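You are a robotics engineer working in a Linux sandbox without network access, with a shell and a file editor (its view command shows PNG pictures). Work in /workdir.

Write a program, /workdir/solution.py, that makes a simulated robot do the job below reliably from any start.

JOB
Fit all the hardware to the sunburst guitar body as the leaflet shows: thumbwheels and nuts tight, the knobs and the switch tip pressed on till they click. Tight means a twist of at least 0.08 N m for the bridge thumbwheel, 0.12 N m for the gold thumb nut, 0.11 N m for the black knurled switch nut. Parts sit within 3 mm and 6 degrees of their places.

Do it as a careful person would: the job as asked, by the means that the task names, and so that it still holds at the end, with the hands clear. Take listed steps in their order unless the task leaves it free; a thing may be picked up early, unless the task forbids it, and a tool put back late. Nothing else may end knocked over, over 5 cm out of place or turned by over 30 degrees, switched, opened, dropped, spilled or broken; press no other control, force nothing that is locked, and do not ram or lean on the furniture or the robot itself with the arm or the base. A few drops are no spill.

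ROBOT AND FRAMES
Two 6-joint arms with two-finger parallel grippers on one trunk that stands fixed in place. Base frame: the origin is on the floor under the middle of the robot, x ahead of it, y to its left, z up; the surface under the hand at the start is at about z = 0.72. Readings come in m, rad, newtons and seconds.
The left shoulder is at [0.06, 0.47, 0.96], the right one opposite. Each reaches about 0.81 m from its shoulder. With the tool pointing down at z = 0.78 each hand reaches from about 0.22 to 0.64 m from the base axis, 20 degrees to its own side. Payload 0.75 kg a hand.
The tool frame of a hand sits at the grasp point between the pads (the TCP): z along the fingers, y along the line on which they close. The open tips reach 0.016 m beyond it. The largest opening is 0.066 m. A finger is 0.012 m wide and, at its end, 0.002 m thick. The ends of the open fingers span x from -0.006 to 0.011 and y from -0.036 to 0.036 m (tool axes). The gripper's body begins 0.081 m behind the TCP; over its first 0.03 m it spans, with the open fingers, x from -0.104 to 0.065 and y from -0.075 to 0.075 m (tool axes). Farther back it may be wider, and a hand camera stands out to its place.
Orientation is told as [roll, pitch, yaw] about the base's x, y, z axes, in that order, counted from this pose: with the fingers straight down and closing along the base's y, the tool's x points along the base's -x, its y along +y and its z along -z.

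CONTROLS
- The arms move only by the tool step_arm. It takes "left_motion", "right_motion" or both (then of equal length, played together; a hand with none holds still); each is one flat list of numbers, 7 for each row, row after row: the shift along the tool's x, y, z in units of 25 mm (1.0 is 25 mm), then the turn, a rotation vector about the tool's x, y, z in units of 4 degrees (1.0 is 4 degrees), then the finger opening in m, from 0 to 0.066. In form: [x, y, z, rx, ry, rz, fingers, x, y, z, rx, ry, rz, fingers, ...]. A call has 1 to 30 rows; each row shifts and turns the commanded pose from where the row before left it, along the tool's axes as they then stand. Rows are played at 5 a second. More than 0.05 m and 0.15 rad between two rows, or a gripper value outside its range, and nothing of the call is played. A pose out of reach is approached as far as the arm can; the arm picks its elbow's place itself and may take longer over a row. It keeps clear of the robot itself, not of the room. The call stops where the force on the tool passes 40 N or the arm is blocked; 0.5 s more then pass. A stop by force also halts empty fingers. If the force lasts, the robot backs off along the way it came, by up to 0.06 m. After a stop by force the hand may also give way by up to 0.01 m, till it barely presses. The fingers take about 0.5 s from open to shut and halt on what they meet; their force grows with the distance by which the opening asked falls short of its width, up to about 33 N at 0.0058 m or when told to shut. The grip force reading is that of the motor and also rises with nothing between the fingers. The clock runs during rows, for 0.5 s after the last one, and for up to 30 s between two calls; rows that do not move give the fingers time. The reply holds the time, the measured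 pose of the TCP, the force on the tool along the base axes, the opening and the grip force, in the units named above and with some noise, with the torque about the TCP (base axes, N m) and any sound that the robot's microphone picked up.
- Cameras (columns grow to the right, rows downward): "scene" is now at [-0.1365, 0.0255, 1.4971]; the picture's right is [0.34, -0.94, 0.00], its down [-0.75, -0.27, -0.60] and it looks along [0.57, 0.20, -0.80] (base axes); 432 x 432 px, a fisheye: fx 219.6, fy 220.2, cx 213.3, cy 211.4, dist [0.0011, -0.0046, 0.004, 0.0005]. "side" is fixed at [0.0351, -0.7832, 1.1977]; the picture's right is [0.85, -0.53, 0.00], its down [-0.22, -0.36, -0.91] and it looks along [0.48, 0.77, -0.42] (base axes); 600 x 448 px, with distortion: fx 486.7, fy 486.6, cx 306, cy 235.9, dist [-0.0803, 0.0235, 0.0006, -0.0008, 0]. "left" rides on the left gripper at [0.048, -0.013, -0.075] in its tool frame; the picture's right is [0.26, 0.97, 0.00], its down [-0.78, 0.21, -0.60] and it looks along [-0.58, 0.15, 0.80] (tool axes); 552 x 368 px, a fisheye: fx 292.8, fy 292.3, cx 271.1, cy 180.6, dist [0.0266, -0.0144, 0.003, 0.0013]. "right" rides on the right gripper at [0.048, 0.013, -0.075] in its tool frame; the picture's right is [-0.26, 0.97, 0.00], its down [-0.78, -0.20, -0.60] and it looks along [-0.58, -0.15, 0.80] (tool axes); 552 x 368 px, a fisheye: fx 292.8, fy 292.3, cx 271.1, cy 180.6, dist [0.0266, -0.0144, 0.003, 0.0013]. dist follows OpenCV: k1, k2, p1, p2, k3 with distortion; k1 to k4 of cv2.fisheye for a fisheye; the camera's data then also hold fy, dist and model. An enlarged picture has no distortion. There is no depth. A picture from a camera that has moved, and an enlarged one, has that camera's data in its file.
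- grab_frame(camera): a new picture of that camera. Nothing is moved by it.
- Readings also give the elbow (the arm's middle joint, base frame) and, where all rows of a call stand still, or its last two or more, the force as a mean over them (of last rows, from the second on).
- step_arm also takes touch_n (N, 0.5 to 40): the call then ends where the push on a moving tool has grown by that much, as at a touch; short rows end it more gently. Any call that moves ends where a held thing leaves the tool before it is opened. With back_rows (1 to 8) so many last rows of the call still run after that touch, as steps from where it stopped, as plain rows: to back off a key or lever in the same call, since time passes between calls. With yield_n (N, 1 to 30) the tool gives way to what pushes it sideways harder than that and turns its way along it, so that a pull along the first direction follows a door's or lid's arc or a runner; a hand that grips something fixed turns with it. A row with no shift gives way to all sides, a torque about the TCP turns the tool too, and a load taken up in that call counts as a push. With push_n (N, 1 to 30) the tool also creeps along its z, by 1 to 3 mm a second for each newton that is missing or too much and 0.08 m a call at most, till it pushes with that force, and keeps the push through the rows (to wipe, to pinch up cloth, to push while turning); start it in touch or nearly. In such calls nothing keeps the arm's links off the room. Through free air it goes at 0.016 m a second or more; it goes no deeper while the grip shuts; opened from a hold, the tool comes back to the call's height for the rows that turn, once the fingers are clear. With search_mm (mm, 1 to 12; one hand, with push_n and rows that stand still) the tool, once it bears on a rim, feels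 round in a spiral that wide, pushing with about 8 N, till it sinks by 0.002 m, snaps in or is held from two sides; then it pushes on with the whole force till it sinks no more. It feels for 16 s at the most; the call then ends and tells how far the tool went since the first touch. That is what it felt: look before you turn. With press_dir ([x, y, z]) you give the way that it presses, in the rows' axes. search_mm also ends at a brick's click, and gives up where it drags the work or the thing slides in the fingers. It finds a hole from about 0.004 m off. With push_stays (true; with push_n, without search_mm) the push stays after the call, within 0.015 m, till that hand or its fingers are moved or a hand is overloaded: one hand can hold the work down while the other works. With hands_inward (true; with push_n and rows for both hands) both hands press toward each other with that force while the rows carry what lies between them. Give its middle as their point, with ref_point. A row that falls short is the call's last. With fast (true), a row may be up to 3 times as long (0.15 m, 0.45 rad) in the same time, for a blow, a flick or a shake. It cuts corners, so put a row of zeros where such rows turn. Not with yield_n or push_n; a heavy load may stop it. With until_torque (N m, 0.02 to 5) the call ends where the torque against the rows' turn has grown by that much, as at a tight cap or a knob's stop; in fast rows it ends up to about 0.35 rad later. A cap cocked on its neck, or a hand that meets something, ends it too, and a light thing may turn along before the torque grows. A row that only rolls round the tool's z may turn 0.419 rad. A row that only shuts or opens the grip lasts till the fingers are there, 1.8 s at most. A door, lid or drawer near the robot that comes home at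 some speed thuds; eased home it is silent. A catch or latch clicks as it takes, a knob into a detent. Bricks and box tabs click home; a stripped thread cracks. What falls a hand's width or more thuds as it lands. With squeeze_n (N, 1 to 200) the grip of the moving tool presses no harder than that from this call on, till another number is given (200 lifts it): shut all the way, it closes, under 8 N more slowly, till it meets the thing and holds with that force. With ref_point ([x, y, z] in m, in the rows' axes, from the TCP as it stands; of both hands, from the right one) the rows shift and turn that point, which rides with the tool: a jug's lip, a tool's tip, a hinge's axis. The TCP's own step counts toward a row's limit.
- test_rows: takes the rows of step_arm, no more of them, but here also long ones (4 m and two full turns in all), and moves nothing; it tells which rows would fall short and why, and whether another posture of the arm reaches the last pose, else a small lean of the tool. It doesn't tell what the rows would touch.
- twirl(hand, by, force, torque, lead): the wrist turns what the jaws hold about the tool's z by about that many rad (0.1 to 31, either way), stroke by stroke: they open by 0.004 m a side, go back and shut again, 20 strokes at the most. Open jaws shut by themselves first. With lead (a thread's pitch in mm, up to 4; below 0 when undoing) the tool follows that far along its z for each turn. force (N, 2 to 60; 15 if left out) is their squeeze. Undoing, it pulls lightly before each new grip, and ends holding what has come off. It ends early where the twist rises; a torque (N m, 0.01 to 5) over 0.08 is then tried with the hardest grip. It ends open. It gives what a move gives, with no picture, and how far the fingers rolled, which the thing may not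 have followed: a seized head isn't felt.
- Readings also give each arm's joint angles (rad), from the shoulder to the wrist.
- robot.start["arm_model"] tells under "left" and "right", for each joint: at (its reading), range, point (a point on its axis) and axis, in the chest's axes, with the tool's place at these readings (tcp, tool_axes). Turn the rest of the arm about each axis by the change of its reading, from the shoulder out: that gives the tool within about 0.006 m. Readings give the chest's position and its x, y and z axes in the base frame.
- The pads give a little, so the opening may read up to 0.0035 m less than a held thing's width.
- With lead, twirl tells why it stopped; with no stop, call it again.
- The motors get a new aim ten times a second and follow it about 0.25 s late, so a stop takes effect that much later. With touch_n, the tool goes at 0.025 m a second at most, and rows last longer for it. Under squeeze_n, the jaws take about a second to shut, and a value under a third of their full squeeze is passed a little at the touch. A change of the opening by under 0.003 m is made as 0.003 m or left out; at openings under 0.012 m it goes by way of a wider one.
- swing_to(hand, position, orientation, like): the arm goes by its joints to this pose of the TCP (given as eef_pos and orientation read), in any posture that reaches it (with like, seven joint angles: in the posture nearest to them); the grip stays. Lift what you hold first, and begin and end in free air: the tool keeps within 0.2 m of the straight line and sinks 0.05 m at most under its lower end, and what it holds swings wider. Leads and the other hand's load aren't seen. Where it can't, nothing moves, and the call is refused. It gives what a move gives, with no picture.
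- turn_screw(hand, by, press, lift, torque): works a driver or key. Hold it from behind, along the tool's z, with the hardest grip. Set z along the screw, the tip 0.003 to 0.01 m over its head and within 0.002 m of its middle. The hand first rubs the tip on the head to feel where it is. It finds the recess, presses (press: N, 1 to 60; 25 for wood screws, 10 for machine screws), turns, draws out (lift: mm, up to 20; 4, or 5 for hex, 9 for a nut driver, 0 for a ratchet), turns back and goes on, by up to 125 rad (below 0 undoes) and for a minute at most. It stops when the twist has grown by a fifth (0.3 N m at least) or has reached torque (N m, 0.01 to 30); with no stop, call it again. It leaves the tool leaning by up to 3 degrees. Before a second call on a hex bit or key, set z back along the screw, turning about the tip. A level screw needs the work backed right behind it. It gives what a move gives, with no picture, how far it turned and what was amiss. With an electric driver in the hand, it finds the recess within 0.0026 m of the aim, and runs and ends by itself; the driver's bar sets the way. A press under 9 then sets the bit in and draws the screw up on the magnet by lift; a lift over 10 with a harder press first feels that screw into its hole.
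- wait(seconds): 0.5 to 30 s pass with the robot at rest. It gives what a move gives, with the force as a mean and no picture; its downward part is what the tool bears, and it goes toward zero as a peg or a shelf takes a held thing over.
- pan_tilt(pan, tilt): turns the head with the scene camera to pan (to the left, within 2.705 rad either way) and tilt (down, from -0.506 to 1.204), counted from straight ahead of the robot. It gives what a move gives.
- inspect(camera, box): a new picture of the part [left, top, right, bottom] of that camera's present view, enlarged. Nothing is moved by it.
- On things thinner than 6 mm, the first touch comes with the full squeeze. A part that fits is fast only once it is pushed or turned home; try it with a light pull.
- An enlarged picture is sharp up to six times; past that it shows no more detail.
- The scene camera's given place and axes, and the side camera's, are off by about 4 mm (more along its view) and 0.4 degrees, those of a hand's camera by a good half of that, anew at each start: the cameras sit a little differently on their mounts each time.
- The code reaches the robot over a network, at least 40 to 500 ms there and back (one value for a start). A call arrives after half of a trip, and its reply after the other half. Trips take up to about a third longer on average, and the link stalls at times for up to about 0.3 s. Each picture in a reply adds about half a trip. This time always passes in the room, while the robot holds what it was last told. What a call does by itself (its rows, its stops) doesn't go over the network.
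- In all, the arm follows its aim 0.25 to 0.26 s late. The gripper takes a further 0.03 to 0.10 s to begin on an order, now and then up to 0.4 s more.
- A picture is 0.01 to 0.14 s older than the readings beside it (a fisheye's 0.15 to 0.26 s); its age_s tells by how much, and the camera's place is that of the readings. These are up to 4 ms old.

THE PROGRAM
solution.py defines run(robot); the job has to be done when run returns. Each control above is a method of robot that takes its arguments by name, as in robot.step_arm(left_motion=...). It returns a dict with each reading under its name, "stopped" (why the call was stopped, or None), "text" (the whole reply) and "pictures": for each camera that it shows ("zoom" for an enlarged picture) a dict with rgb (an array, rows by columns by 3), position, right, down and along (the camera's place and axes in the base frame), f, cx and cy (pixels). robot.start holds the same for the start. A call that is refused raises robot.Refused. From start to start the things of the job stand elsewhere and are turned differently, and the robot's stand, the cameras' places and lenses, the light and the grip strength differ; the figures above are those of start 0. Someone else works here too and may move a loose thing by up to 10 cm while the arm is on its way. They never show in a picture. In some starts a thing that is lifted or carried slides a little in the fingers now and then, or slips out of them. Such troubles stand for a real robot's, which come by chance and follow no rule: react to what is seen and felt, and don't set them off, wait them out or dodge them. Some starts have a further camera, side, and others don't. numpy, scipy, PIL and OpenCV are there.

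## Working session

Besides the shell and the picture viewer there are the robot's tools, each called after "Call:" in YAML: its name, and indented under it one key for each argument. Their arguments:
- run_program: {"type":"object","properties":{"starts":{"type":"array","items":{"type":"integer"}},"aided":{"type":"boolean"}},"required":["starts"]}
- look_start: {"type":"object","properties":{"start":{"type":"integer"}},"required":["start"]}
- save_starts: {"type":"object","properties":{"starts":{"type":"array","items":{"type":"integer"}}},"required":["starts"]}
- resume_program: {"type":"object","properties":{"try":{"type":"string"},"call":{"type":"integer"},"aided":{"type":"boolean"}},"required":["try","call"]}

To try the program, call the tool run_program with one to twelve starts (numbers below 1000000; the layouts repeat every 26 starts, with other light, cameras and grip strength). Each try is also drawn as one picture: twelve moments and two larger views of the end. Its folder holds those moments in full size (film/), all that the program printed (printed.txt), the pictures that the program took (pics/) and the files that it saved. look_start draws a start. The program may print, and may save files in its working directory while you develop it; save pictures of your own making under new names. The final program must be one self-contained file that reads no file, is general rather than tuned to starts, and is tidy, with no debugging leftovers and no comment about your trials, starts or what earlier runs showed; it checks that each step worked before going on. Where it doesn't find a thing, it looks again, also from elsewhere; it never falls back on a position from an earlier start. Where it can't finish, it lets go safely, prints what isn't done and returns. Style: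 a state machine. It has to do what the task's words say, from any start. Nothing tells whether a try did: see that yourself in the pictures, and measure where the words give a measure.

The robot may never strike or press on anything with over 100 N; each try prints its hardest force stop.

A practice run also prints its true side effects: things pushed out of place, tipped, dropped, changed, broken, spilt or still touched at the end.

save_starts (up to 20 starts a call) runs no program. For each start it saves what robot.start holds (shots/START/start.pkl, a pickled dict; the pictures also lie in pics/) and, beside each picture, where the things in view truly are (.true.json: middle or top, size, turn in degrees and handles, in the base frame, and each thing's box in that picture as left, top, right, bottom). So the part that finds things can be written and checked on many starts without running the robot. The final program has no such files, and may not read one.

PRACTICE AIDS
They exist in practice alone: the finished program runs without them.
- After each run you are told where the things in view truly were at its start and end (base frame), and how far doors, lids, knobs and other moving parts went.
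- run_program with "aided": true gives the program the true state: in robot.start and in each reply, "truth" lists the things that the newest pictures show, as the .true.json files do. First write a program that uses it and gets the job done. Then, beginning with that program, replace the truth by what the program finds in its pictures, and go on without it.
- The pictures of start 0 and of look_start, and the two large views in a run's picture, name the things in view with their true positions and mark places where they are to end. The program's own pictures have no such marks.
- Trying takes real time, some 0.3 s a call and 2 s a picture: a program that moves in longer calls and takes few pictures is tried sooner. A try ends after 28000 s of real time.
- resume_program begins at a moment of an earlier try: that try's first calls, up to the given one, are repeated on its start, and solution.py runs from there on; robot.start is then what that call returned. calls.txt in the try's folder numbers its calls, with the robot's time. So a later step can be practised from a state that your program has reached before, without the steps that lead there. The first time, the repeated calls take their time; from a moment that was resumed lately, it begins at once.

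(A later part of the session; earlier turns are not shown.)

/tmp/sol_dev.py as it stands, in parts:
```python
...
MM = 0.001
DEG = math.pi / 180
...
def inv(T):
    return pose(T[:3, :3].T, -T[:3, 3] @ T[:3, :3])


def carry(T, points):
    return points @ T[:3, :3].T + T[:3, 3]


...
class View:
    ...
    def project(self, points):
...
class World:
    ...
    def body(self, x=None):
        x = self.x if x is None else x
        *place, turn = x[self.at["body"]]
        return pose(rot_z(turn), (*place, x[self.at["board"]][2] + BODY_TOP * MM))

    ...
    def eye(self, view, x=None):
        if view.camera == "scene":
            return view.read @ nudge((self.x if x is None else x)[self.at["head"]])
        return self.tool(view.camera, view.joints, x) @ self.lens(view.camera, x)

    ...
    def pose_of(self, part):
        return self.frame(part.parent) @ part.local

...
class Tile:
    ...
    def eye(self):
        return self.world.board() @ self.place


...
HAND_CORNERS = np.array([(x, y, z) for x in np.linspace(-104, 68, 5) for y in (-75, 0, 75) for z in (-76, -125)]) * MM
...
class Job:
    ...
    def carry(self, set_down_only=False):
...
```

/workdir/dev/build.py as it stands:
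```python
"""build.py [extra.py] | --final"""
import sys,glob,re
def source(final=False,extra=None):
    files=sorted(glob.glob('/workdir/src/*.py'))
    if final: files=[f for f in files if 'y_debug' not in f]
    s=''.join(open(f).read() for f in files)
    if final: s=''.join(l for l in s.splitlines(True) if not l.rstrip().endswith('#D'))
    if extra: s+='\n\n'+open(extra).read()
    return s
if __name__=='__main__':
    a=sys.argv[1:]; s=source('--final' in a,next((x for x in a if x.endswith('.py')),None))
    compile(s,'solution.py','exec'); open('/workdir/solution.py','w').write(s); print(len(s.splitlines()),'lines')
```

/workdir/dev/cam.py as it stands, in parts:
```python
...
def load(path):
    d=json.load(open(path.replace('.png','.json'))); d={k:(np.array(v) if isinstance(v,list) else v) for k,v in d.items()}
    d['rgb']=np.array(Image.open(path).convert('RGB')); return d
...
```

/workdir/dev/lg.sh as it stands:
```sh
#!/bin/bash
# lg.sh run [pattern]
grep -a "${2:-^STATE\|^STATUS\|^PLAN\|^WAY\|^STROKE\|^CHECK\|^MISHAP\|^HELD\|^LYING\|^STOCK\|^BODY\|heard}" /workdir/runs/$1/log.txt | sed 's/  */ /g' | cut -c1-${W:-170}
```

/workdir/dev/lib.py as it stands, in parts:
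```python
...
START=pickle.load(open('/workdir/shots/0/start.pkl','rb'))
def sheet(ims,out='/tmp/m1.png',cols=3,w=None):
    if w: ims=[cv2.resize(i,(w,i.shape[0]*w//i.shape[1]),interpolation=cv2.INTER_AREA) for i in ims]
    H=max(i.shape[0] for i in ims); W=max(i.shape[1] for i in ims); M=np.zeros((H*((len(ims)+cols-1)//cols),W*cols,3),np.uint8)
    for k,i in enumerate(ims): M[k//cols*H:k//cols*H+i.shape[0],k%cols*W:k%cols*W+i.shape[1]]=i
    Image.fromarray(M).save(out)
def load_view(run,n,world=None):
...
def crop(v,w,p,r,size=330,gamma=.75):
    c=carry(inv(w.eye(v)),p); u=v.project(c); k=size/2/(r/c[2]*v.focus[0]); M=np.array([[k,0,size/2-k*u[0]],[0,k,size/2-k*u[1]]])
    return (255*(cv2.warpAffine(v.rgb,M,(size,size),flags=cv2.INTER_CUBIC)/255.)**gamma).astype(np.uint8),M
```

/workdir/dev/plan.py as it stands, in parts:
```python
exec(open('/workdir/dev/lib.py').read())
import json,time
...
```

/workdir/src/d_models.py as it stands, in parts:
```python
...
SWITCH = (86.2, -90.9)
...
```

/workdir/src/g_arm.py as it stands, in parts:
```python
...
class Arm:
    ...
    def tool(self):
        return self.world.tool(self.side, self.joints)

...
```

```bash
cd /workdir; cat src/f_world.py; W=220 dev/lg.sh 018_start13 | head -60
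```

```text
# ---------------------------------------------------------------- what is known of the world

class World:
    """One Gaussian estimate of the arms' and cameras' errors, the board, the body and the part in hand."""

    PLAY = 2.2e-3

    def __init__(self, start):
        chest = np.array(start["chest position"])
        self.chain = {side: Chain(start["arm_model"][side], chest) for side in SIDES}
        self.wide = {camera: View(start["pictures"][camera], camera) for camera in (*SIDES, "scene")}
        self.mount = {side: inv(tool_reading(start, side)) @ self.wide[side].read for side in SIDES}
        mount = [2.5 * MM] * 3 + [0.3 * DEG] * 3
        blocks = {"head": [4 * MM] * 3 + [0.5 * DEG] * 3, "board": [0.08, 0.08, 3 * MM, 1.0 * DEG],
                  "body": [0.08, 0.08, 1.0 * DEG], "part": [0.0] * 6}
        for side in SIDES:
            blocks.update({(side, "offset"): np.array([1.5, 1.5, 1.5, 2.5, 2.5, 2.5]) * DEG,
                           (side, "play"): [self.PLAY] * 6, (side, "mount"): mount})
        ends = np.cumsum([len(b) for b in blocks.values()])
        self.at = {name: slice(end - len(b), end) for (name, b), end in zip(blocks.items(), ends)}
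        self.x, self.cov = np.zeros(ends[-1]), np.diag(np.concatenate(list(blocks.values())) ** 2)
        self.x[self.at["board"]] = 0.5, 0.02, 0.729, 0
        self.x[self.at["body"]] = 0.5 + BODY_OFFSET[0] * MM, 0.02 + BODY_OFFSET[1] * MM, 0
        for i in (0, 1):
            a, b = self.at["board"].start + i, self.at["body"].start + i
            self.cov[a, b] = self.cov[b, a] = 0.08 ** 2 - 0.5 * (4 * MM) ** 2
        self.board_shape, self.body_shape, self.fittings = board_shape(), body_shape(), fittings_shape()
        self.body_solids = body_solids()
        self.parts, self.tracked, self.joints = [], None, {}

    def board(self, x=None):
        *place, turn = (self.x if x is None else x)[self.at["board"]]
        return pose(rot_z(turn), place)

    def body(self, x=None):
        x = self.x if x is None else x
        *place, turn = x[self.at["body"]]
        return pose(rot_z(turn), (*place, x[self.at["board"]][2] + BODY_TOP * MM))

    def support(self, points, margin=0):
        """The height of table, board, mat or body under points, each grown sideways by a margin (mm)."""
        board, body = self.board(), self.body()
        flat = abs(carry(inv(board), points)[:, :2]) / MM - margin
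        level = np.select([(flat < MAT_HALF).all(1), (flat < BOARD_HALF).all(1)], [MAT_THICK, 0], -BOARD_THICK)
        cell = np.clip(carry(inv(body), points)[:, :2] / MM + 300.5, 0, 599).astype(int)
        return np.maximum(board[2, 3] + level * MM, body[2, 3] + body_relief(max(margin, 0))[cell[:, 1], cell[:, 0]])

    def settled(self, kind, T):
        """A part's pose, raised or lowered until it touches what lies under it."""
        points = carry(T, kind.skin)
        return shift(z=(self.support(points) - points[:, 2]).max()) @ T

    def offsets(self, side, x=None):
        x = self.x if x is None else x
        return x[self.at[side, "offset"]] + x[self.at[side, "play"]]

    def tool(self, side, joints, x=None):
        """The true pose of a hand for the joint angles that it reads."""
        return self.chain[side].forward(joints + self.offsets(side, x))

    def lens(self, side, x=None):
        """The true pose of a hand's camera in its tool frame."""
        return self.mount[side] @ nudge((self.x if x is None else x)[self.at[side, "mount"]])

    def eye(self, view, x=None):
        if view.camera == "scene":
            return view.read @ nudge((self.x if x is None else x)[self.at["head"]])
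        return self.tool(view.camera, view.joints, x) @ self.lens(view.camera, x)

    def view(self, picture, camera, gap=0.0):
        view = View(picture, camera)
        if camera != "scene":
            view.joints, view.gap = self.chain[camera].inverse(view.read @ inv(self.mount[camera])), gap
        return view

    def loosen(self, name, deviations):
        block = self.at[name]
        self.cov[block, block] += np.diag(np.square(deviations))

    def moved(self, side, change):
        """Joints that have moved have lost part of their former play."""
        keep = np.ones(len(self.x))
        block = self.at[side, "play"]
        keep[block] = np.exp(-np.abs(change).sum() / 0.6) * np.where(abs(change) > 1e-3, 0.97, 1)
        self.x *= keep
        self.cov *= np.outer(keep, keep)
        self.loosen((side, "play"), self.PLAY * np.sqrt(1 - keep[block] ** 2))

    def frame(self, name, x=None):
        if name in SIDES:
            return self.tool(name, self.joints[name], x)
        return self.board(x) if name == "board" else self.body(x)

    def pose_of(self, part):
        return self.frame(part.parent) @ part.local

    def loose(self, kind=None):
        return [part for part in self.parts if not part.fitted and kind in (None, part.kind)]

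    def track(self, part, cov, parent=None):
        """Makes a part the one that is estimated, with a covariance in its own axes."""
        if parent:
            part.parent, part.local = parent, inv(self.frame(parent)) @ self.pose_of(part)
        block, self.tracked = self.at["part"], part
        self.cov[block], self.cov[:, block] = 0, 0
        self.cov[block, block] = part.kind.visible(cov)

    def seen_from(self, view, name, x=None):
        """A frame's pose in the camera of a view."""
        if name == view.camera:
            return inv(self.lens(name, x))
        return inv(self.eye(view, x)) @ self.frame(name, x)

    def screens(self, view, but=None, margin=1.2 * MM, parts=None):
        """What may hide things in a view: the fingers and the parts."""
        screens = Solids()
        if view.camera != "scene":
            screens.add(fingers_shape(round(view.gap / MM)).solids, inv(self.lens(view.camera)), margin)
        axis = view.rays(view.size / 2)
        field = math.acos((view.rays(np.array([(0, 0), (1, 0), (0, 1), (1, 1)]) * view.size) @ axis).min())
        frames = {name: self.seen_from(view, name) for name in {part.parent for part in self.parts}}
        for part in self.parts if parts is None else parts:
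            T = frames[part.parent] @ part.local
            middle = carry(T, part.kind.middle)
            near = math.acos(unit(middle) @ axis) < field + 1.3 * part.kind.radius / np.linalg.norm(middle)
            if part is not but and near:
                screens.add([part.kind.hull], T, margin if but is None else 0.3 * margin)
        return screens

    def fixed_sights(self, view):
        """The body, its fittings and the board as far as the view shows them, the longest first."""
        screens, body = self.screens(view), self.seen_from(view, "body")
        on_body = lambda x: self.seen_from(view, "body", x)
        standing = Solids().add(self.fittings.solids, body, 1 * MM)
        bulk = Solids().add(self.body_solids, body, 6 * MM)
        sights = [Sight(view, self.body_shape, on_body, screens.joined(standing), 0.3 * MM),
                  Sight(view, self.board_shape, lambda x: self.seen_from(view, "board", x),
                        screens.joined(bulk), 0.6 * MM)]
        if view.focus[0] > 2500 * inv(body)[2, 3]:
            sights.append(Sight(view, self.fittings, on_body, screens, 0.1 * MM))
        lengths = [sight.edges(sight.place(self.x))[3].sum() for sight in sights]
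        return [sights[i] for i in np.argsort(lengths)[::-1] if lengths[i] > 60]

    def part_sight(self, view):
        part = self.tracked
        screens = self.screens(view, but=part)
        if part.parent != "board":
            body = self.seen_from(view, "body")
            screens.add(self.fittings.solids + self.body_solids, body, 0.3 * MM)
        place = lambda x: self.seen_from(view, part.parent, x) @ part.local @ nudge(x[self.at["part"]])
        return Sight(view, part.kind.shape, place, screens)

    def doubt(self, sight, cov):
        """By how many pixels a sight's edges may lie off where they are expected."""
        points = sight.edges(sight.place(self.x))[0]
        if len(points) < 4:
            return 0.0
        D = sight.motion(self.x, np.flatnonzero(np.diag(cov)))
        cov, worst = D @ cov @ D.T, 0.0
        for point in points[::1 + len(points) // 5]:
            across = np.cross(np.eye(3), unit(point))
            rows = across @ np.hstack([np.eye(3), np.cross(np.eye(3), point).T])
            worst = max(worst, math.sqrt(np.trace(rows @ cov @ rows.T)) / np.linalg.norm(point))
        return worst * sight.view.focus[0]

    def fit(self, sights, cov):
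        """The state that lays the sights' edges on their pictures; the first one leads the search."""
        doubt = self.doubt(sights[0], cov)
        start = search(sights[0], self.x, cov, 0.6) if doubt > 5 else None
        x, cov = refine(sights, self.x, cov, start, (12, 7, 4) if doubt > 5 else (8, 4))
        note_update(self, sights, doubt, x)  #D
        return x, cov

    def accept(self, x, cov):
        if self.tracked:
            self.tracked.local = self.tracked.local @ nudge(x[self.at["part"]])
        x[self.at["part"]] = 0
        self.x, self.cov = x, cov

    def update(self, sights):
        """Takes in those sights that are borne out; tells whether any is."""
        while sights:
            estimate = self.fit(sights, self.cov)
            good = [sight for sight in sights if sight.match >= 0.33]
            if len(good) == len(sights):
                self.accept(*estimate)
                return True
            sights = good or sights[1:]
        return False

    def follow(self, sight, jumps):
        """Takes in a sight of the tracked part, allowing for ever larger jumps until it fits well."""
        best, block = (0.0, None), self.at["part"]
        for rank, jump in enumerate(jumps):
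            cov = self.cov.copy()
            cov[block, block] += self.tracked.kind.visible(jump)
            estimate = self.fit([sight], cov)
            if sight.match - 0.05 * rank > best[0]:
                best = sight.match - 0.05 * rank, estimate
            if best[0] > 0.6:
                break
        sight.match = best[0]
        self.tracked.quality = sight.quality(best[1][0]) if best[1] else 0.0
        if best[0] > 0.36:
            self.accept(*best[1])
        return best[0] > 0.36

    def find_body(self, sight):
        """Looks for the body farther and farther from where it was; tells whether it is found."""
        block = self.at["body"]
        starts = [(0, 0, 3), (0, 0, 12)] + [(x, y, 22) for x in (0, -55, 55) for y in (0, -55, 55)]
        for x, y, doubt in starts:
            mean, cov = self.x.copy(), self.cov.copy()
            mean[block] += x * MM, y * MM, 0
            cov[block, block] += np.diag([doubt * MM, doubt * MM, 0.4 * doubt * DEG]) ** 2
            estimate = refine([sight], mean, cov, search(sight, mean, cov), (12, 7, 4))
            if sight.match > 0.5 and sight.length > 400:
                trace("BODY moved", (estimate[0] - self.x)[block] * 1e3, sight.match)  #D
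                self.accept(*estimate)
                return True
        trace("BODY not found")  #D
        return False

    def take_in(self, view, jumps=()):
        """Updates from what is fixed in a view, then, given jumps, from the tracked part.

        Tells whether that part is seen or, without jumps, whether the body is not missing.
        """
        self.balance_colours(view)
        sights = self.fixed_sights(view)
        self.update(sights)
        missed = [s for s in sights if s.shape is self.body_shape and view.fisheye and s.length > 600 and s.match < 0.4]
        seen = not missed or self.find_body(missed[0])
        if jumps:
            sights.append(self.part_sight(view))
            seen = self.follow(sights[-1], jumps)
        show(sights, self.x, self.tracked.kind.name if self.tracked else "")  #D
        return seen

    def balance_colours(self, view):
        """Undoes a picture's own white balance: by the board's wood, or else by the camera's last wide picture."""
        uv = (np.indices((16, 16)).reshape(2, -1).T + 0.5) / 16 * view.size
        rays, board = view.rays(uv), self.seen_from(view, "board")
        points = rays * (board[:3, 3] @ board[:3, 2] / np.minimum(rays @ board[:3, 2], -1e-3))[:, None]
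        x, y = abs(carry(inv(board), points)[:, :2].T) / MM
        screens = self.screens(view).add(self.body_solids, self.seen_from(view, "body"), 5 * MM)
        wood = (x < BOARD_HALF[0] - 5) & (MAT_HALF[1] + 5 < y) & (y < BOARD_HALF[1] - 5) & ~screens.hide(points)
        wide = self.wide[view.camera]
        if wood.sum() > (8 if view.fisheye else 30):
            view.tint(WOOD_RGB / np.maximum(np.median(sample(view.rgb, uv[wood]), 0), 10))
        elif not view.fisheye:
            view.tint((sample(wide.smooth, wide.project(rays)).mean(0) + 1) / (sample(view.rgb, uv).mean(0) + 1))
        if view.fisheye:
            self.wide[view.camera] = view

    def finger_sight(self, view):
        return Sight(view, fingers_shape(view.gap / MM), lambda x: inv(self.lens(view.camera, x)), None, 0.15 * MM)
STATE SURVEY tries 0 real 0.0773 cpu 0.309 pic 0
STOCK 20 cream pickup boa [ 87 283 1] 0 q0.60; switch tip boa [ 21 -277 5] 90 q0.74; jack boa [ -56 -451 -2] 77 q0.61
STATE NEXT tries 0 real 290 cpu 46 pic 30
STATE PLAN switch tip tries 0 real 290 cpu 46 pic 30
STOCK 20 switch tip boa [ 21 -278 5] 90 q0.80; cream pickup boa [ 87 283 1] 0 q0.60; jack boa [ -56 -451 -2] 77 q0.61
PLAN switch tip right from board [ 20.7 -277.6 4.9] lean 90 cost 5.25 12.5 tilt 45 exact True skew 0 gap 22 arc 0
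STATE PICK switch tip tries 1 real 359 cpu 48.5 pic 34
LYING switch tip board True 0.785 [-0.1 0.9 0.7 -0. 0.9 9.3]
STATE CARRY switch tip tries 1 real 395 cpu 49 pic 38
STATUS xyz [ -66.1 -193.6 -11.4] axis [-57.2 -2.5] yaw 2.73 q 0.566
HELD 8.8 [ 0.1 0.1 -0.3 0.1 7.8 0.1] 0.566
WAY goal 6.78 0 [ 86.2 -90.9 14. ]
STATE INSERT switch tip tries 1 real 399 cpu 49.2 pic 39
STATUS xyz [ 2.8 1.6 45.4] axis [-0.2 -0.5] yaw 89.6 q 0.87
STATUS xyz [ 0.5 -0.3 28.9] axis [0.2 0.1] yaw 89.9 q 0.882
STATUS xyz [-0.5 -0.3 25.2] axis [0.4 0.1] yaw -89.9 q 0.939
STATUS xyz [-0.1 0. 22.5] axis [ 0.1 -0.5] yaw -89.8 q 0.846
STATUS xyz [-0.3 -0.7 24.1] axis [ 0.1 -0.5] yaw -90 q 0.851
STATUS xyz [ 0.2 -0.6 22.6] axis [-0.1 -0.2] yaw 90 q 0.814
STATUS xyz [-0.3 -1. 24.6] axis [ 0.4 -0.2] yaw 89.8 q 0.879
STATUS xyz [ 0. -0.5 24. ] axis [-0.2 0. ] yaw -89.8 q 0.921
STATUS xyz [ 0. -0.9 25.1] axis [0.3 0.1] yaw 89.9 q 0.886
STATUS xyz [ 0.9 0.3 24.4] axis [-0.3 -0.2] yaw -89.9 q 0.858
STATUS xyz [ 0.4 -0.6 25. ] axis [-0.4 -0.3] yaw -90 q 0.894
STATUS xyz [ 0.4 0.4 24.7] axis [-0.5 -0.2] yaw -89.9 q 0.861
STATUS xyz [-0.7 -1.4 24.4] axis [0.1 0.4] yaw 89.9 q 0.946
STATUS xyz [-0.2 3. 25.1] axis [-0.5 -0.3] yaw -89.5 q 0.844
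MISHAP INSERT the part does not find its seat
STATE RECOVER switch tip tries 2 real 644 cpu 50.4 pic 54
STATE CARRY switch tip tries 2 real 658 cpu 50.7 pic 56
STATUS xyz [-2.7 4.9 52.1] axis [-0.1 -0.3] yaw -89.4 q 0.823
HELD 8.8 [ 0.1 0.2 -0.5 -1.4 17.7 -1.3] 0.823
WAY goal 6.49 0 [ 86.2 -90.9 14. ]
STATE INSERT switch tip tries 2 real 661 cpu 50.8 pic 57
STATUS xyz [-0.5 1.4 42.8] axis [-0.1 -0.1] yaw -14.5 q 0.736
STATUS xyz [-0.3 -0.1 30.5] axis [0.1 0.3] yaw -14.6 q 0.719
STATUS xyz [-0.7 -0.5 25. ] axis [0.5 0.1] yaw -15 q 0.747
STATUS xyz [ 2.6 0.9 24.9] axis [-0.9 -0.4] yaw -15.2 q 0.737
STATUS xyz [ 1.1 0.3 24.8] axis [-0.2 -0.3] yaw -14.9 q 0.727
STATUS xyz [ 1.4 -0.3 24.8] axis [-0.7 -0.1] yaw -15.2 q 0.738
STATUS xyz [-0.9 -1.1 24.2] axis [0.2 0. ] yaw -14.9 q 0.767
STATUS xyz [ 1.8 0.3 24.8] axis [-0.6 -0.2] yaw -15.4 q 0.728
STATUS xyz [ 0.8 -0.6 24.8] axis [-0.2 0.1] yaw -15.2 q 0.729
STATUS xyz [ 1.4 0.6 24.9] axis [-0.6 -0.2] yaw -15.1 q 0.727
STATUS xyz [-0.2 -0.4 24.7] axis [-0.1 0.1] yaw -15 q 0.728
STATUS xyz [-0.7 -0. 24.1] axis [-0. 0.1] yaw -15.3 q 0.74
STATUS xyz [-0.6 -0.3 25.6] axis [-0. 0.2] yaw -15.2 q 0.734
STATUS xyz [-0.1 -0.4 24.2] axis [-0.2 0.4] yaw -15 q 0.733
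MISHAP INSERT the part does not find its seat
STATE RECOVER switch tip tries 3 real 911 cpu 52.9 pic 72
STATE CARRY switch tip tries 3 real 924 cpu 53.1 pic 74
STATUS xyz [ 0. 0.2 54.1] axis [-0.6 0.5] yaw -14.8 q 0.787
HELD 8.8 [ 0.3 0.2 -0.1 -8.5 14.9 -8. ] 0.787
WAY goal 6.26 0 [ 86.2 -90.9 14. ]
STATE INSERT switch tip tries 3 real 927 cpu 53.2 pic 75
STATUS xyz [ 0.3 0.5 48.2] axis [-0.3 0.1] yaw -14.9 q 0.784
STATUS xyz [ 0.1 -0.4 28.8] axis [-0.1 0.2] yaw -14.9 q 0.768
STATUS xyz [-0.6 -0.4 23.7] axis [0.2 0.2] yaw -14.9 q 0.775
STATUS xyz [-0.2 -0.4 23.7] axis [-0.1 -0.1] yaw -15.4 q 0.791
STATUS xyz [-0.6 -0.7 24.2] axis [-0.1 -0. ] yaw -15.2 q 0.794
```

```bash
cd /workdir; sed -n '/STATE INSERT switch tip tries 1/,/MISHAP/p' runs/018_start13/log.txt | grep -v update | cut -c1-200 | head -60; ls runs/018_start13/o | sed -n 30,60p; ls start0/pics shots | head -40
```

```text
STATE INSERT switch tip tries 1 real 399 cpu 49.2 pic 39
R t 178 rows 29 miss [ -3.1  -0.7  -3.1 -12.3   3.4   8. ] F [-8.9 -3.6  2.1] Mz 0.03 gap 8.8   
R t 179 rows 2 miss [ 2.4  1.   2.8  7.1 -9.3 -6.7] F [-1.3 -1.5  1.7] Mz 0.12 gap 8.8   
picture 40 right 293 
picture 41 right 1323 
STATUS xyz [ 2.8  1.6 45.4] axis [-0.2 -0.5] yaw 89.6 q 0.87
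R t 181 rows 5 miss [ 0.5 -0.2 -1.3 -0.9  2.1 -2.2] F [1.  0.2 1.8] Mz 0.09 gap 8.8   
picture 42 right 1396 
STATUS xyz [ 0.5 -0.3 28.9] axis [0.2 0.1] yaw 89.9 q 0.882
R t 183 rows 3 miss [-0.3 -0.3 -0.4 -1.7  6.3  2.1] F [ 0.7 -0.3  1. ] Mz 0.12 gap 8.8   
picture 43 right 1355 
STATUS xyz [-0.5 -0.3 25.2] axis [0.4 0.1] yaw -89.9 q 0.939
R t 187 rows 18 touch [-0.  -0.1  2.7  7.5 -0.2  3.3] F [ 8.6  3.  -0.4] Mz 0.20 gap 8.8   
picture 44 right 1330 
STATUS xyz [-0.1  0.  22.5] axis [ 0.1 -0.5] yaw -89.8 q 0.846
R t 189 rows 5 miss [-0.3 -0.8 -1.6  1.9  2.8  0. ] F [ 8.9  3.3 -3.1] Mz -0.01 gap 8.8   
picture 45 right 1340 
STATUS xyz [-0.3 -0.7 24.1] axis [ 0.1 -0.5] yaw -90 q 0.851
R t 194 rows 18 touch [ 0.2 -0.5  3.   1.1  0.9 -0.4] F [ 8.5  1.2 -1.8] Mz 0.19 gap 8.8   
picture 46 right 1327 
STATUS xyz [ 0.2 -0.6 22.6] axis [-0.1 -0.2] yaw 90 q 0.814
R t 196 rows 5 miss [-0.3 -0.9 -1.1  0.3  5.6 -3.2] F [ 2.9  1.2 -3.9] Mz -0.10 gap 8.8   
picture 47 right 1353 
STATUS xyz [-0.3 -1.  24.6] axis [ 0.4 -0.2] yaw 89.8 q 0.879
R t 200 rows 18 touch [ 0.  -0.5  4.4 -1.  -1.4  4. ] F [ 6.   1.  -0.7] Mz 0.22 gap 8.8   
picture 48 right 1340 
STATUS xyz [ 0.  -0.5 24. ] axis [-0.2  0. ] yaw -89.8 q 0.921
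R t 202 rows 5 miss [ 0.1 -0.9 -0.5 -1.8  4.8 -2.5] F [-0.9 -0.1 -3.3] Mz -0.15 gap 8.8   
picture 49 right 1352 
STATUS xyz [ 0.  -0.9 25.1] axis [0.3 0.1] yaw 89.9 q 0.886
R t 207 rows 18 touch [ 0.8  0.2  4.7  3.7 -5.   2.4] F [4.9 0.9 0.3] Mz 0.11 gap 8.8   
picture 50 right 1344 
STATUS xyz [ 0.9  0.3 24.4] axis [-0.3 -0.2] yaw -89.9 q 0.858
R t 208 rows 5 miss [ 0.2 -0.7 -0.7  4.1 -3.5  0.7] F [ 9.1  4.2 -3.7] Mz -0.08 gap 8.8   
picture 51 right 1355 
STATUS xyz [ 0.4 -0.6 25. ] axis [-0.4 -0.3] yaw -90 q 0.894
R t 213 rows 18 touch [ 0.3  0.4  5.   2.1 -8.1  2.2] F [ 6.3  3.2 -1.7] Mz -0.04 gap 8.8   
picture 52 right 1343 
STATUS xyz [ 0.4  0.4 24.7] axis [-0.5 -0.2] yaw -89.9 q 0.861
R t 215 rows 5 miss [-0.7 -1.3 -1.2 -7.1  1.6 -2.6] F [ 3.   1.4 -3.1] Mz -0.15 gap 8.8   
picture 53 right 1339 
STATUS xyz [-0.7 -1.4 24.4] axis [0.1 0.4] yaw 89.9 q 0.946
R t 220 rows 18 touch [-0.3  2.9  5.4  4.4 -9.1  8.7] F [ 8.1  3.2 -1.6] Mz 0.10 gap 8.8   
picture 54 right 1347 
STATUS xyz [-0.2  3.  25.1] axis [-0.5 -0.3] yaw -89.5 q 0.844
MISHAP INSERT the part does not find its seat
STATE INSERT switch tip tries 10 real 2784 cpu 66.6 pic 201
R t 627 rows 2 miss [ 0.8  0.9  4.   4.6 -6.5 -2.8] F [-5.7 -2.9  2.4] Mz 0.13 gap 8.8   
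picture 202 right 293 
picture 203 right 1334 
STATUS xyz [ 0.5  1.1 46.6] axis [-0.3 -0.1] yaw 89.9 q 0.864
R t 630 rows 6 miss [  2.1   1.1   2.4   6.9 -12.5  -2.9] F [-3.6 -0.7  2.4] Mz 0.12 gap 8.8   
picture 204 right 1347 
STATUS xyz [ 2.3  1.2 32.7] axis [-0.7 -0.3] yaw 89.8 q 0.787
R t 632 rows 6 miss [-1.  -1.  -1.8 -4.2  6.6  5.4] F [-7.1 -2.1  2.5] Mz -0.10 gap 8.8   
picture 205 right 1327 
STATUS xyz [-1.2 -1.1 23.8] axis [0.4 0.3] yaw -89.7 q 0.898
R t 636 rows 17 touch [-0.2  0.4  2.7  1.4  2.3  2.2] F [ 1.9  0.3 -1.6] Mz -0.07 gap 8.8   
picture 206 right 1317 
STATUS xyz [-0.3  0.5 22.3] axis [ 0.2 -0.1] yaw -89.9 q 0.857
0030_.jpg
0031_.jpg
0032_.jpg
0033_.jpg
0034_.jpg
0035_.jpg
0036_switch_tip.jpg
0037_switch_tip.jpg
0038_switch_tip.jpg
0039_switch_tip.jpg
0040_switch_tip.jpg
0041_switch_tip.jpg
0042_switch_tip.jpg
0043_switch_tip.jpg
0044_switch_tip.jpg
0045_switch_tip.jpg
0046_switch_tip.jpg
0047_switch_tip.jpg
0048_switch_tip.jpg
0049_switch_tip.jpg
0050_switch_tip.jpg
0051_switch_tip.jpg
0052_switch_tip.jpg
0053_switch_tip.jpg
0054_switch_tip.jpg
0055_switch_tip.jpg
0056_switch_tip.jpg
0057_switch_tip.jpg
0058_switch_tip.jpg
0059_switch_tip.jpg
0060_switch_tip.jpg
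shots:
0
1
10
11
12
13
2
3
4
5
6
7
8
9

start0/pics:
000_left.json
000_left.png
000_right.json
000_right.png
000_scene.json
000_scene.png
000_side.json
000_side.png
```

```bash
cd /workdir; cat dev/lib.py | head -70; cat > /tmp/v.py <<'E'
import sys,cv2,glob,numpy as np,pickle
run=sys.argv[1]; ims=[]
raw=len(sys.argv)>3
for n in sys.argv[2].split(','):
    if raw:
        d=pickle.load(open('/workdir/runs/%s/v/%04d.pkl'%(run,int(n)),'rb'))[0]; im=cv2.imdecode(d['png'],1)[...,::-1]
        im=np.ascontiguousarray((255*(im/255.)**.75).astype(np.uint8)); cv2.putText(im,n,(3,14),0,.5,(0,255,255),1)
    else:
        im=cv2.imread(glob.glob('/workdir/runs/%s/o/%04d_*'%(run,int(n)))[0])
    s=500/max(im.shape[:2]); im=cv2.resize(im,None,fx=s,fy=s,interpolation=cv2.INTER_AREA if s<1 else cv2.INTER_CUBIC)
    c=np.zeros((500,500,3),np.uint8); c[:im.shape[0],:im.shape[1]]=im; ims.append(c)
k=min(3,len(ims))
while len(ims)%k: ims.append(np.zeros((500,500,3),np.uint8))
cv2.imwrite('/tmp/m1.png',np.vstack([np.hstack(ims[i:i+k]) for i in range(0,len(ims),k)]))
E
cp /tmp/v.py dev/v.py; python3 dev/v.py 018_start13 36,39,43,44,46,50 raw
```

```text
import sys,os; sys.path.insert(0,'/workdir/dev')
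os.environ['OPENBLAS_NUM_THREADS']='1'
import build
open('/tmp/sol_dev.py','w').write(build.source()); exec(compile(build.source(),'/tmp/sol_dev.py','exec'))
import glob
from PIL import Image
_log[0]=sys.stdout
START=pickle.load(open('/workdir/shots/0/start.pkl','rb'))
def sheet(ims,out='/tmp/m1.png',cols=3,w=None):
    if w: ims=[cv2.resize(i,(w,i.shape[0]*w//i.shape[1]),interpolation=cv2.INTER_AREA) for i in ims]
    H=max(i.shape[0] for i in ims); W=max(i.shape[1] for i in ims); M=np.zeros((H*((len(ims)+cols-1)//cols),W*cols,3),np.uint8)
    for k,i in enumerate(ims): M[k//cols*H:k//cols*H+i.shape[0],k%cols*W:k%cols*W+i.shape[1]]=i
    Image.fromarray(M).save(out)
def load_view(run,n,world=None):
    d,x,cov,mount,balance,parts,tag=pickle.load(open(f'/workdir/runs/{run}/v/{n:04d}.pkl','rb'))
    w=world or World(START); w.x,w.cov,w.mount=x,cov,mount
    v=View.__new__(View); v.__dict__.update(d); v.rgb=cv2.imdecode(d['png'],1); del v.png; v.maps={}; v.tag=tag
    v.smooth=cv2.GaussianBlur(v.rgb.astype(np.float32),(0,0),.8)
    if 'Part' in globals():
        w.parts=[]
        for p in parts:
            q=Part.__new__(Part); q.__dict__.update(p); q.kind=KINDS[p['kind']]; w.parts.append(q)
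        w.joints=d.get('all_joints',{}); w.tracked=w.parts[d['tracked']] if d.get('tracked') is not None else None
    return v,w
def tags(run):
    out={}
    for l in open(f'/workdir/runs/{run}/log.txt'):
        if l.startswith('TAG'):
            a=l.replace('[',' ').replace(']',' ').split(); out.setdefault(a[2],[]).append((int(a[1]),np.array(a[3:6],float)*MM))
    return out
def crop(v,w,p,r,size=330,gamma=.75):
    c=carry(inv(w.eye(v)),p); u=v.project(c); k=size/2/(r/c[2]*v.focus[0]); M=np.array([[k,0,size/2-k*u[0]],[0,k,size/2-k*u[1]]])
    return (255*(cv2.warpAffine(v.rgb,M,(size,size),flags=cv2.INTER_CUBIC)/255.)**gamma).astype(np.uint8),M
```

View /tmp/m1.png

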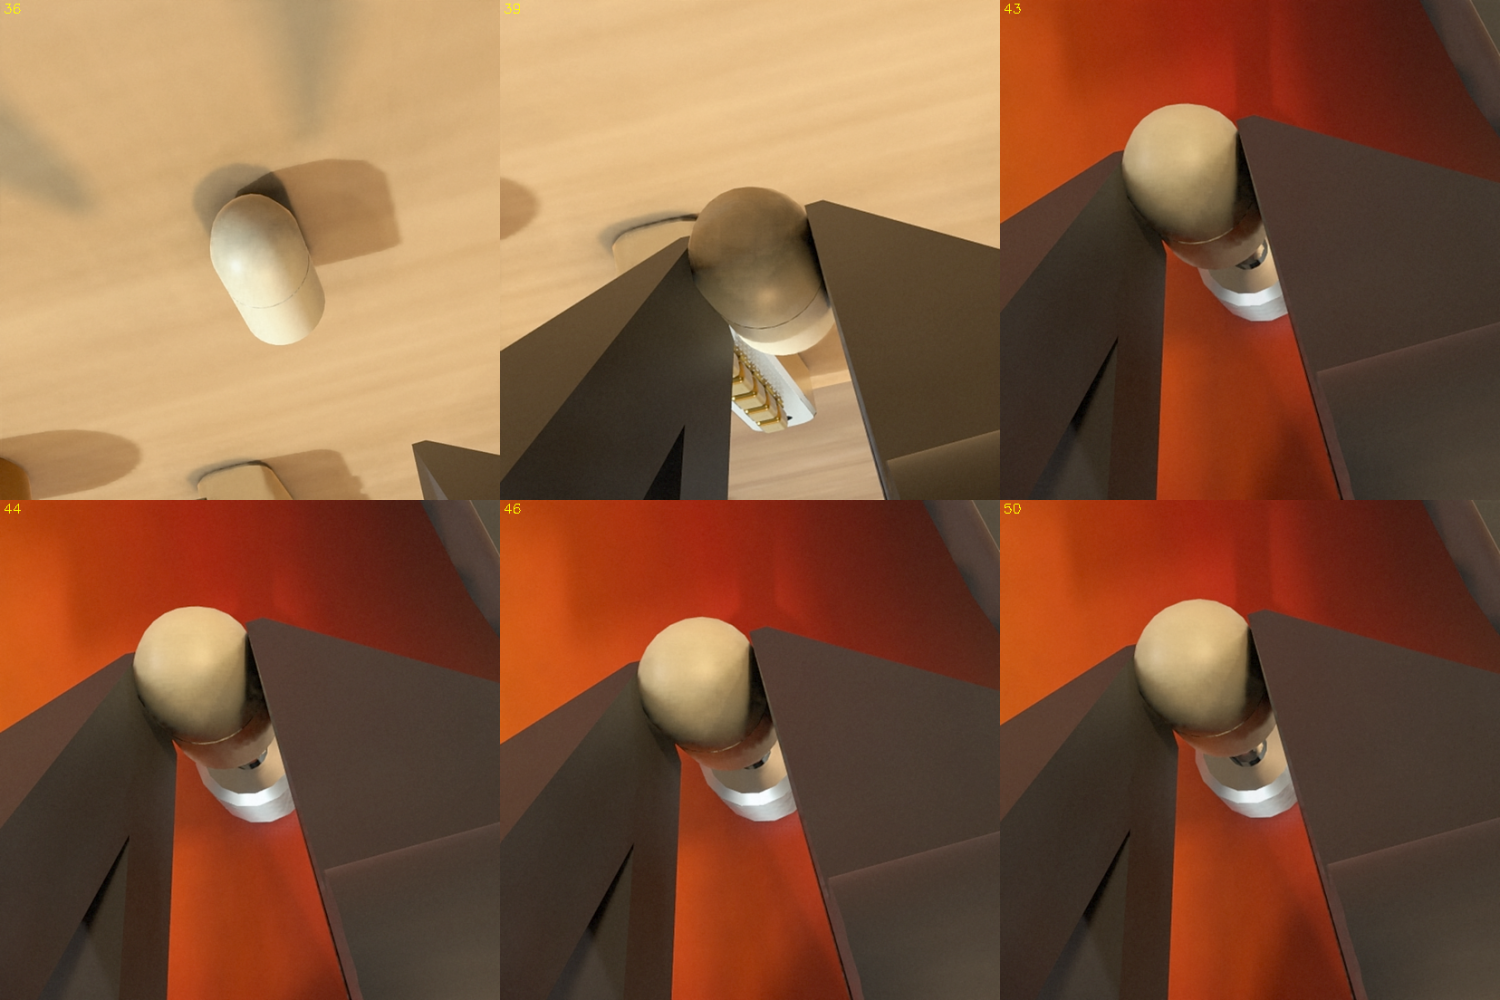

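```bash
cd /workdir; cat > /tmp/t.py <<'E'
exec(open('/workdir/dev/lib.py').read())
run='018_start13'; ims=[]
v,w=load_view(run,36); p=[q for q in w.parts if q.kind.name=='switch tip'][0]; P=carry(w.pose_of(p),p.kind.middle); print(p.local)
for n in list(range(1,39)):
    try: v,w=load_view(run,n)
    except Exception as e: continue
    if v.fisheye: continue
    c=carry(inv(w.eye(v)),P); u=v.project(c)
    if c[2]>0 and (u>20).all() and (u<v.size-20).all():
        im=np.ascontiguousarray(crop(v,w,P,0.028,400)[0]); cv2.putText(im,str(n),(3,14),0,.5,(0,255,255),1); ims.append(im)
sheet(ims,cols=4)
E
python3 /tmp/t.py
```

```text
[[ 0.   0.  -1.   0. ]
 [ 0.  -1.  -0.  -0.3]
 [-1.   0.  -0.   0. ]
 [ 0.   0.   0.   1. ]]
```

View /tmp/m1.png

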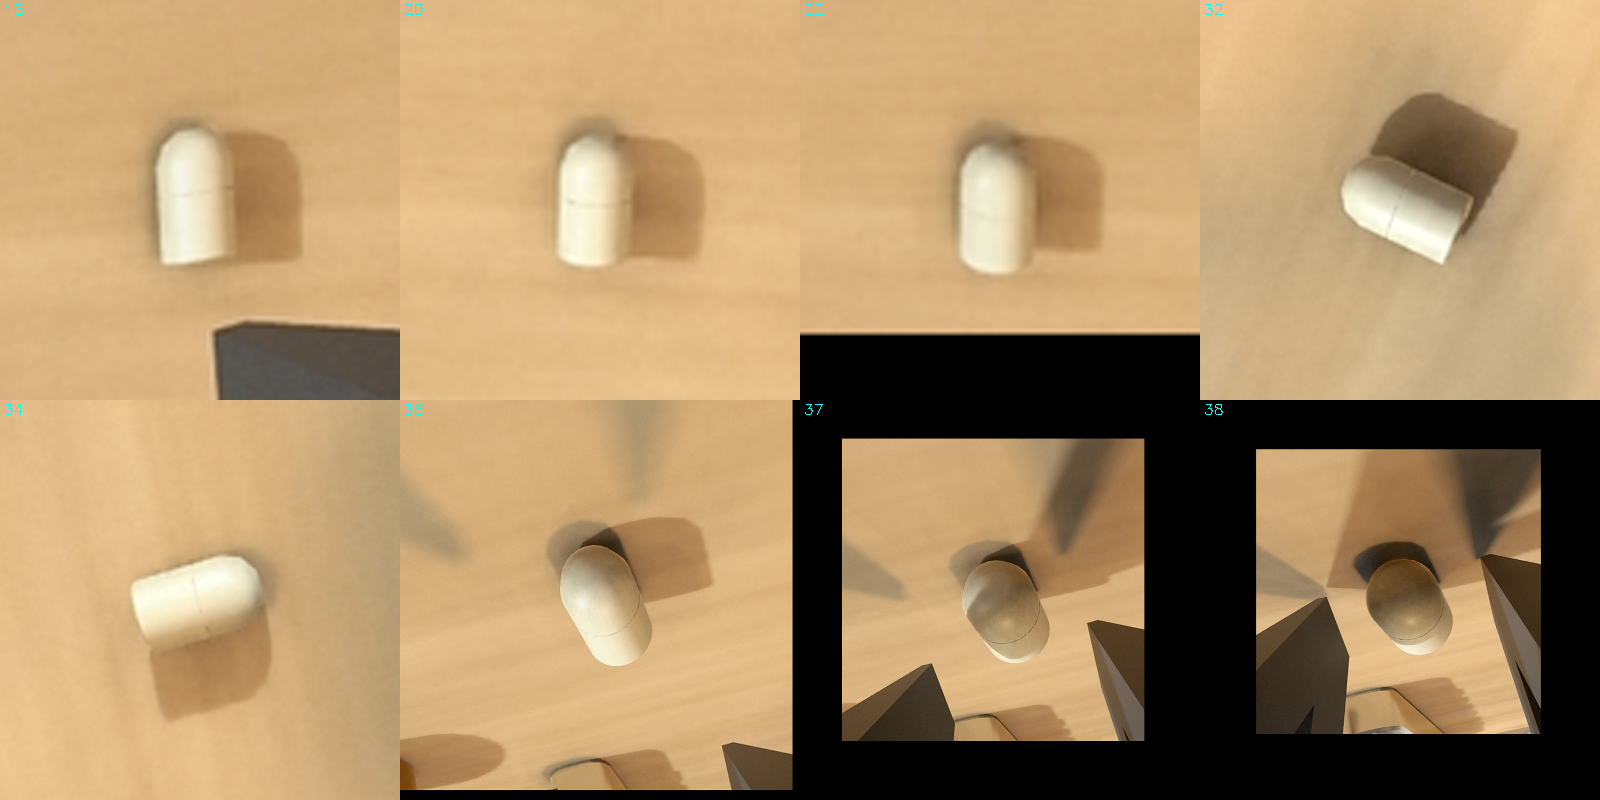

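```bash
cd /workdir; cat > /tmp/t.py <<'E'
exec(open('/workdir/dev/lib.py').read())
run='018_start13'
v0,w0=load_view(run,43); x0=w0.x.copy()
for n in list(range(41,55))+list(range(58,73)):
    v,w=load_view(run,n); p=w.tracked
    T=inv(w.body(x0))@w.tool('right',v.joints,x0); T1=inv(w.body())@w.tool('right',v.joints)
    print(n,(T[:3,3]-(*np.array(SWITCH)*MM,0))*1e3,(T1[:3,3]-(*np.array(SWITCH)*MM,0))*1e3,'inhand',p.local[:3,3]*1e3,'q',v.joints/DEG)
v,w=load_view(run,44); T=inv(w.body())@w.tool('right',v.joints); print(carry(T,HAND_CORNERS)[:6]*1e3, carry(T,HAND_CORNERS)[-6:]*1e3)
E
python3 /tmp/t.py; ls runs/018_start13 runs/018_start13/film 2>/dev/null | head -30; ls runs | tail -12
```

```text
41 [  2.7 -12.9  60.3] [  2.7 -12.9  60.2] inhand [-1.3  0.1 20.4] q [22.8 50.6 65.  49.1 55.9 86.5]
42 [  0.7 -14.6  43.9] [  0.7 -14.6  43.9] inhand [-1.3  0.1 20.3] q [22.8 52.  65.4 49.4 55.1 85.2]
43 [ -0.8 -14.9  40.1] [ -0.8 -14.9  40.1] inhand [-1.3  0.1 20.3] q [22.8 52.3 65.6 49.6 55.  84.8]
44 [ -0.1 -14.4  37.7] [ -0.1 -14.5  37.7] inhand [-1.4  0.1 20.3] q [22.7 52.7 65.7 50.6 54.7 83.5]
45 [ -0.4 -15.2  38.8] [ -0.4 -15.3  38.9] inhand [-1.3  0.1 20.3] q [22.8 52.3 65.9 50.  54.6 84.3]
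46 [ -0.3 -14.7  37.5] [ -0.3 -14.7  37.6] inhand [-1.3  0.1 20.3] q [22.9 52.4 65.8 49.5 54.4 84.6]
47 [ -0.2 -15.   39.2] [ -0.2 -15.   39.4] inhand [-1.4  0.2 20.2] q [22.9 52.4 65.5 49.1 54.8 85.5]
48 [  0.2 -14.7  38.7] [  0.2 -14.8  38.9] inhand [-1.4  0.2 20.2] q [23.  52.5 65.3 48.8 54.7 85.1]
49 [ -0.1 -14.6  40.1] [ -0.1 -14.7  40.3] inhand [-1.3  0.2 20.2] q [23.  52.4 65.  48.5 55.1 86.1]
50 [  0.6 -13.9  39.4] [  0.6 -13.9  39.6] inhand [-1.3  0.2 20.1] q [23.  52.5 65.1 48.9 54.8 85.2]
51 [  0.  -14.4  39.7] [  0.  -14.5  40. ] inhand [-1.3  0.2 20.1] q [23.  52.3 65.5 49.1 54.7 85.1]
52 [  0.1 -13.8  39.7] [  0.1 -13.9  39.9] inhand [-1.2  0.3 20.1] q [23.1 52.4 65.2 48.7 54.8 85.5]
53 [ -0.8 -15.1  39.2] [ -0.8 -15.2  39.5] inhand [-1.2  0.3 20. ] q [23.  52.4 65.1 48.  55.1 86.5]
54 [ -0.3 -11.1  39.7] [ -0.3 -11.2  40. ] inhand [-1.2  0.3 20. ] q [23.3 52.7 64.6 48.8 55.1 85.5]
58 [-13.6   4.   57. ] [-13.5   4.5  57.5] inhand [-1.2  0.3 19.9] q [ 49.   48.6  68.8 -53.1  51.7 -86.5]
59 [-13.6   3.9  56.9] [-13.6   4.5  57.5] inhand [-1.2  0.3 19.9] q [ 49.   48.7  68.8 -53.1  51.7 -86.5]
60 [-13.2   2.5  44.9] [-13.3   3.   45.5] inhand [-1.2  0.3 19.9] q [ 48.9  50.   68.8 -54.   51.1 -85.4]
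61 [-13.    2.3  39.6] [-13.2   2.7  39.8] inhand [-1.2  0.3 19.9] q [ 48.8  50.6  68.4 -53.6  51.1 -85.3]
62 [-10.6   3.5  39.1] [-10.8   3.9  39.3] inhand [-1.2  0.3 19.8] q [ 48.9  50.9  68.5 -55.5  50.5 -83.1]
63 [-11.7   3.1  39.2] [-11.8   3.5  39.5] inhand [-1.1  0.3 19.8] q [ 48.8  50.7  68.6 -54.4  50.5 -84.4]
64 [-11.4   2.5  39.1] [-11.5   2.8  39.3] inhand [-1.1  0.3 19.8] q [ 48.9  50.8  68.7 -55.2  50.7 -83.5]
65 [-13.5   2.1  38.9] [-13.7   2.4  39.1] inhand [-1.1  0.3 19.8] q [ 48.9  50.6  68.7 -54.1  50.9 -84.8]
66 [-11.1   3.2  39.4] [-11.2   3.4  39.6] inhand [-1.1  0.3 19.7] q [ 48.9  51.   68.2 -54.9  51.  -83.8]
67 [-12.2   2.6  39.3] [-12.3   2.7  39.4] inhand [-1.1  0.3 19.7] q [ 48.9  50.9  68.3 -54.4  51.2 -84.6]
68 [-11.6   3.6  39.2] [-11.7   3.7  39.4] inhand [-1.1  0.3 19.7] q [ 49.   50.9  68.4 -55.   50.8 -83.8]
69 [-13.    2.6  39.4] [-13.    2.7  39.6] inhand [-1.1  0.3 19.7] q [ 49.   50.7  68.6 -54.4  51.  -84.6]
70 [-13.3   3.2  38.9] [-13.4   3.2  38.9] inhand [-1.   0.3 19.6] q [ 49.   50.9  68.3 -54.2  51.2 -84.5]
71 [-13.5   3.1  39.9] [-13.6   3.1  40. ] inhand [-1.   0.3 19.6] q [ 49.   50.6  68.5 -54.   51.1 -84.8]
72 [-13.    3.2  39. ] [-13.    3.1  39.2] inhand [-1.   0.4 19.7] q [ 48.9  50.7  68.6 -54.3  50.8 -84.6]
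[[  11.7 -233.    17.7]
 [  11.6 -267.6   52.4]
 [  86.7 -232.7   18.2]
 [  86.6 -267.3   52.9]
 [ 161.7 -232.4   18.7]
 [ 161.6 -267.    53.4]] [[  10.5 -111.1  139.1]
 [  10.4 -145.7  173.8]
 [  85.5 -110.8  139.6]
 [  85.4 -145.4  174.3]
 [ 160.5 -110.6  140.1]
 [ 160.4 -145.1  174.8]]
runs/018_start13:
calls.txt
film
film.png
log.txt
o
pics
printed.txt
solution.py
v

runs/018_start13/film:
00_0s.png
01_25s.png
02_76s.png
03_102s.png
04_171s.png
05_249s.png
06_310s.png
07_435s.png
08_541s.png
09_671s.png
10_921s.png
11_980s.png
017_start6
017_start7
017_start8
017_start9
018_start0
018_start1
018_start10
018_start13
018_start2
018_start6
018_start7
018_start8
```

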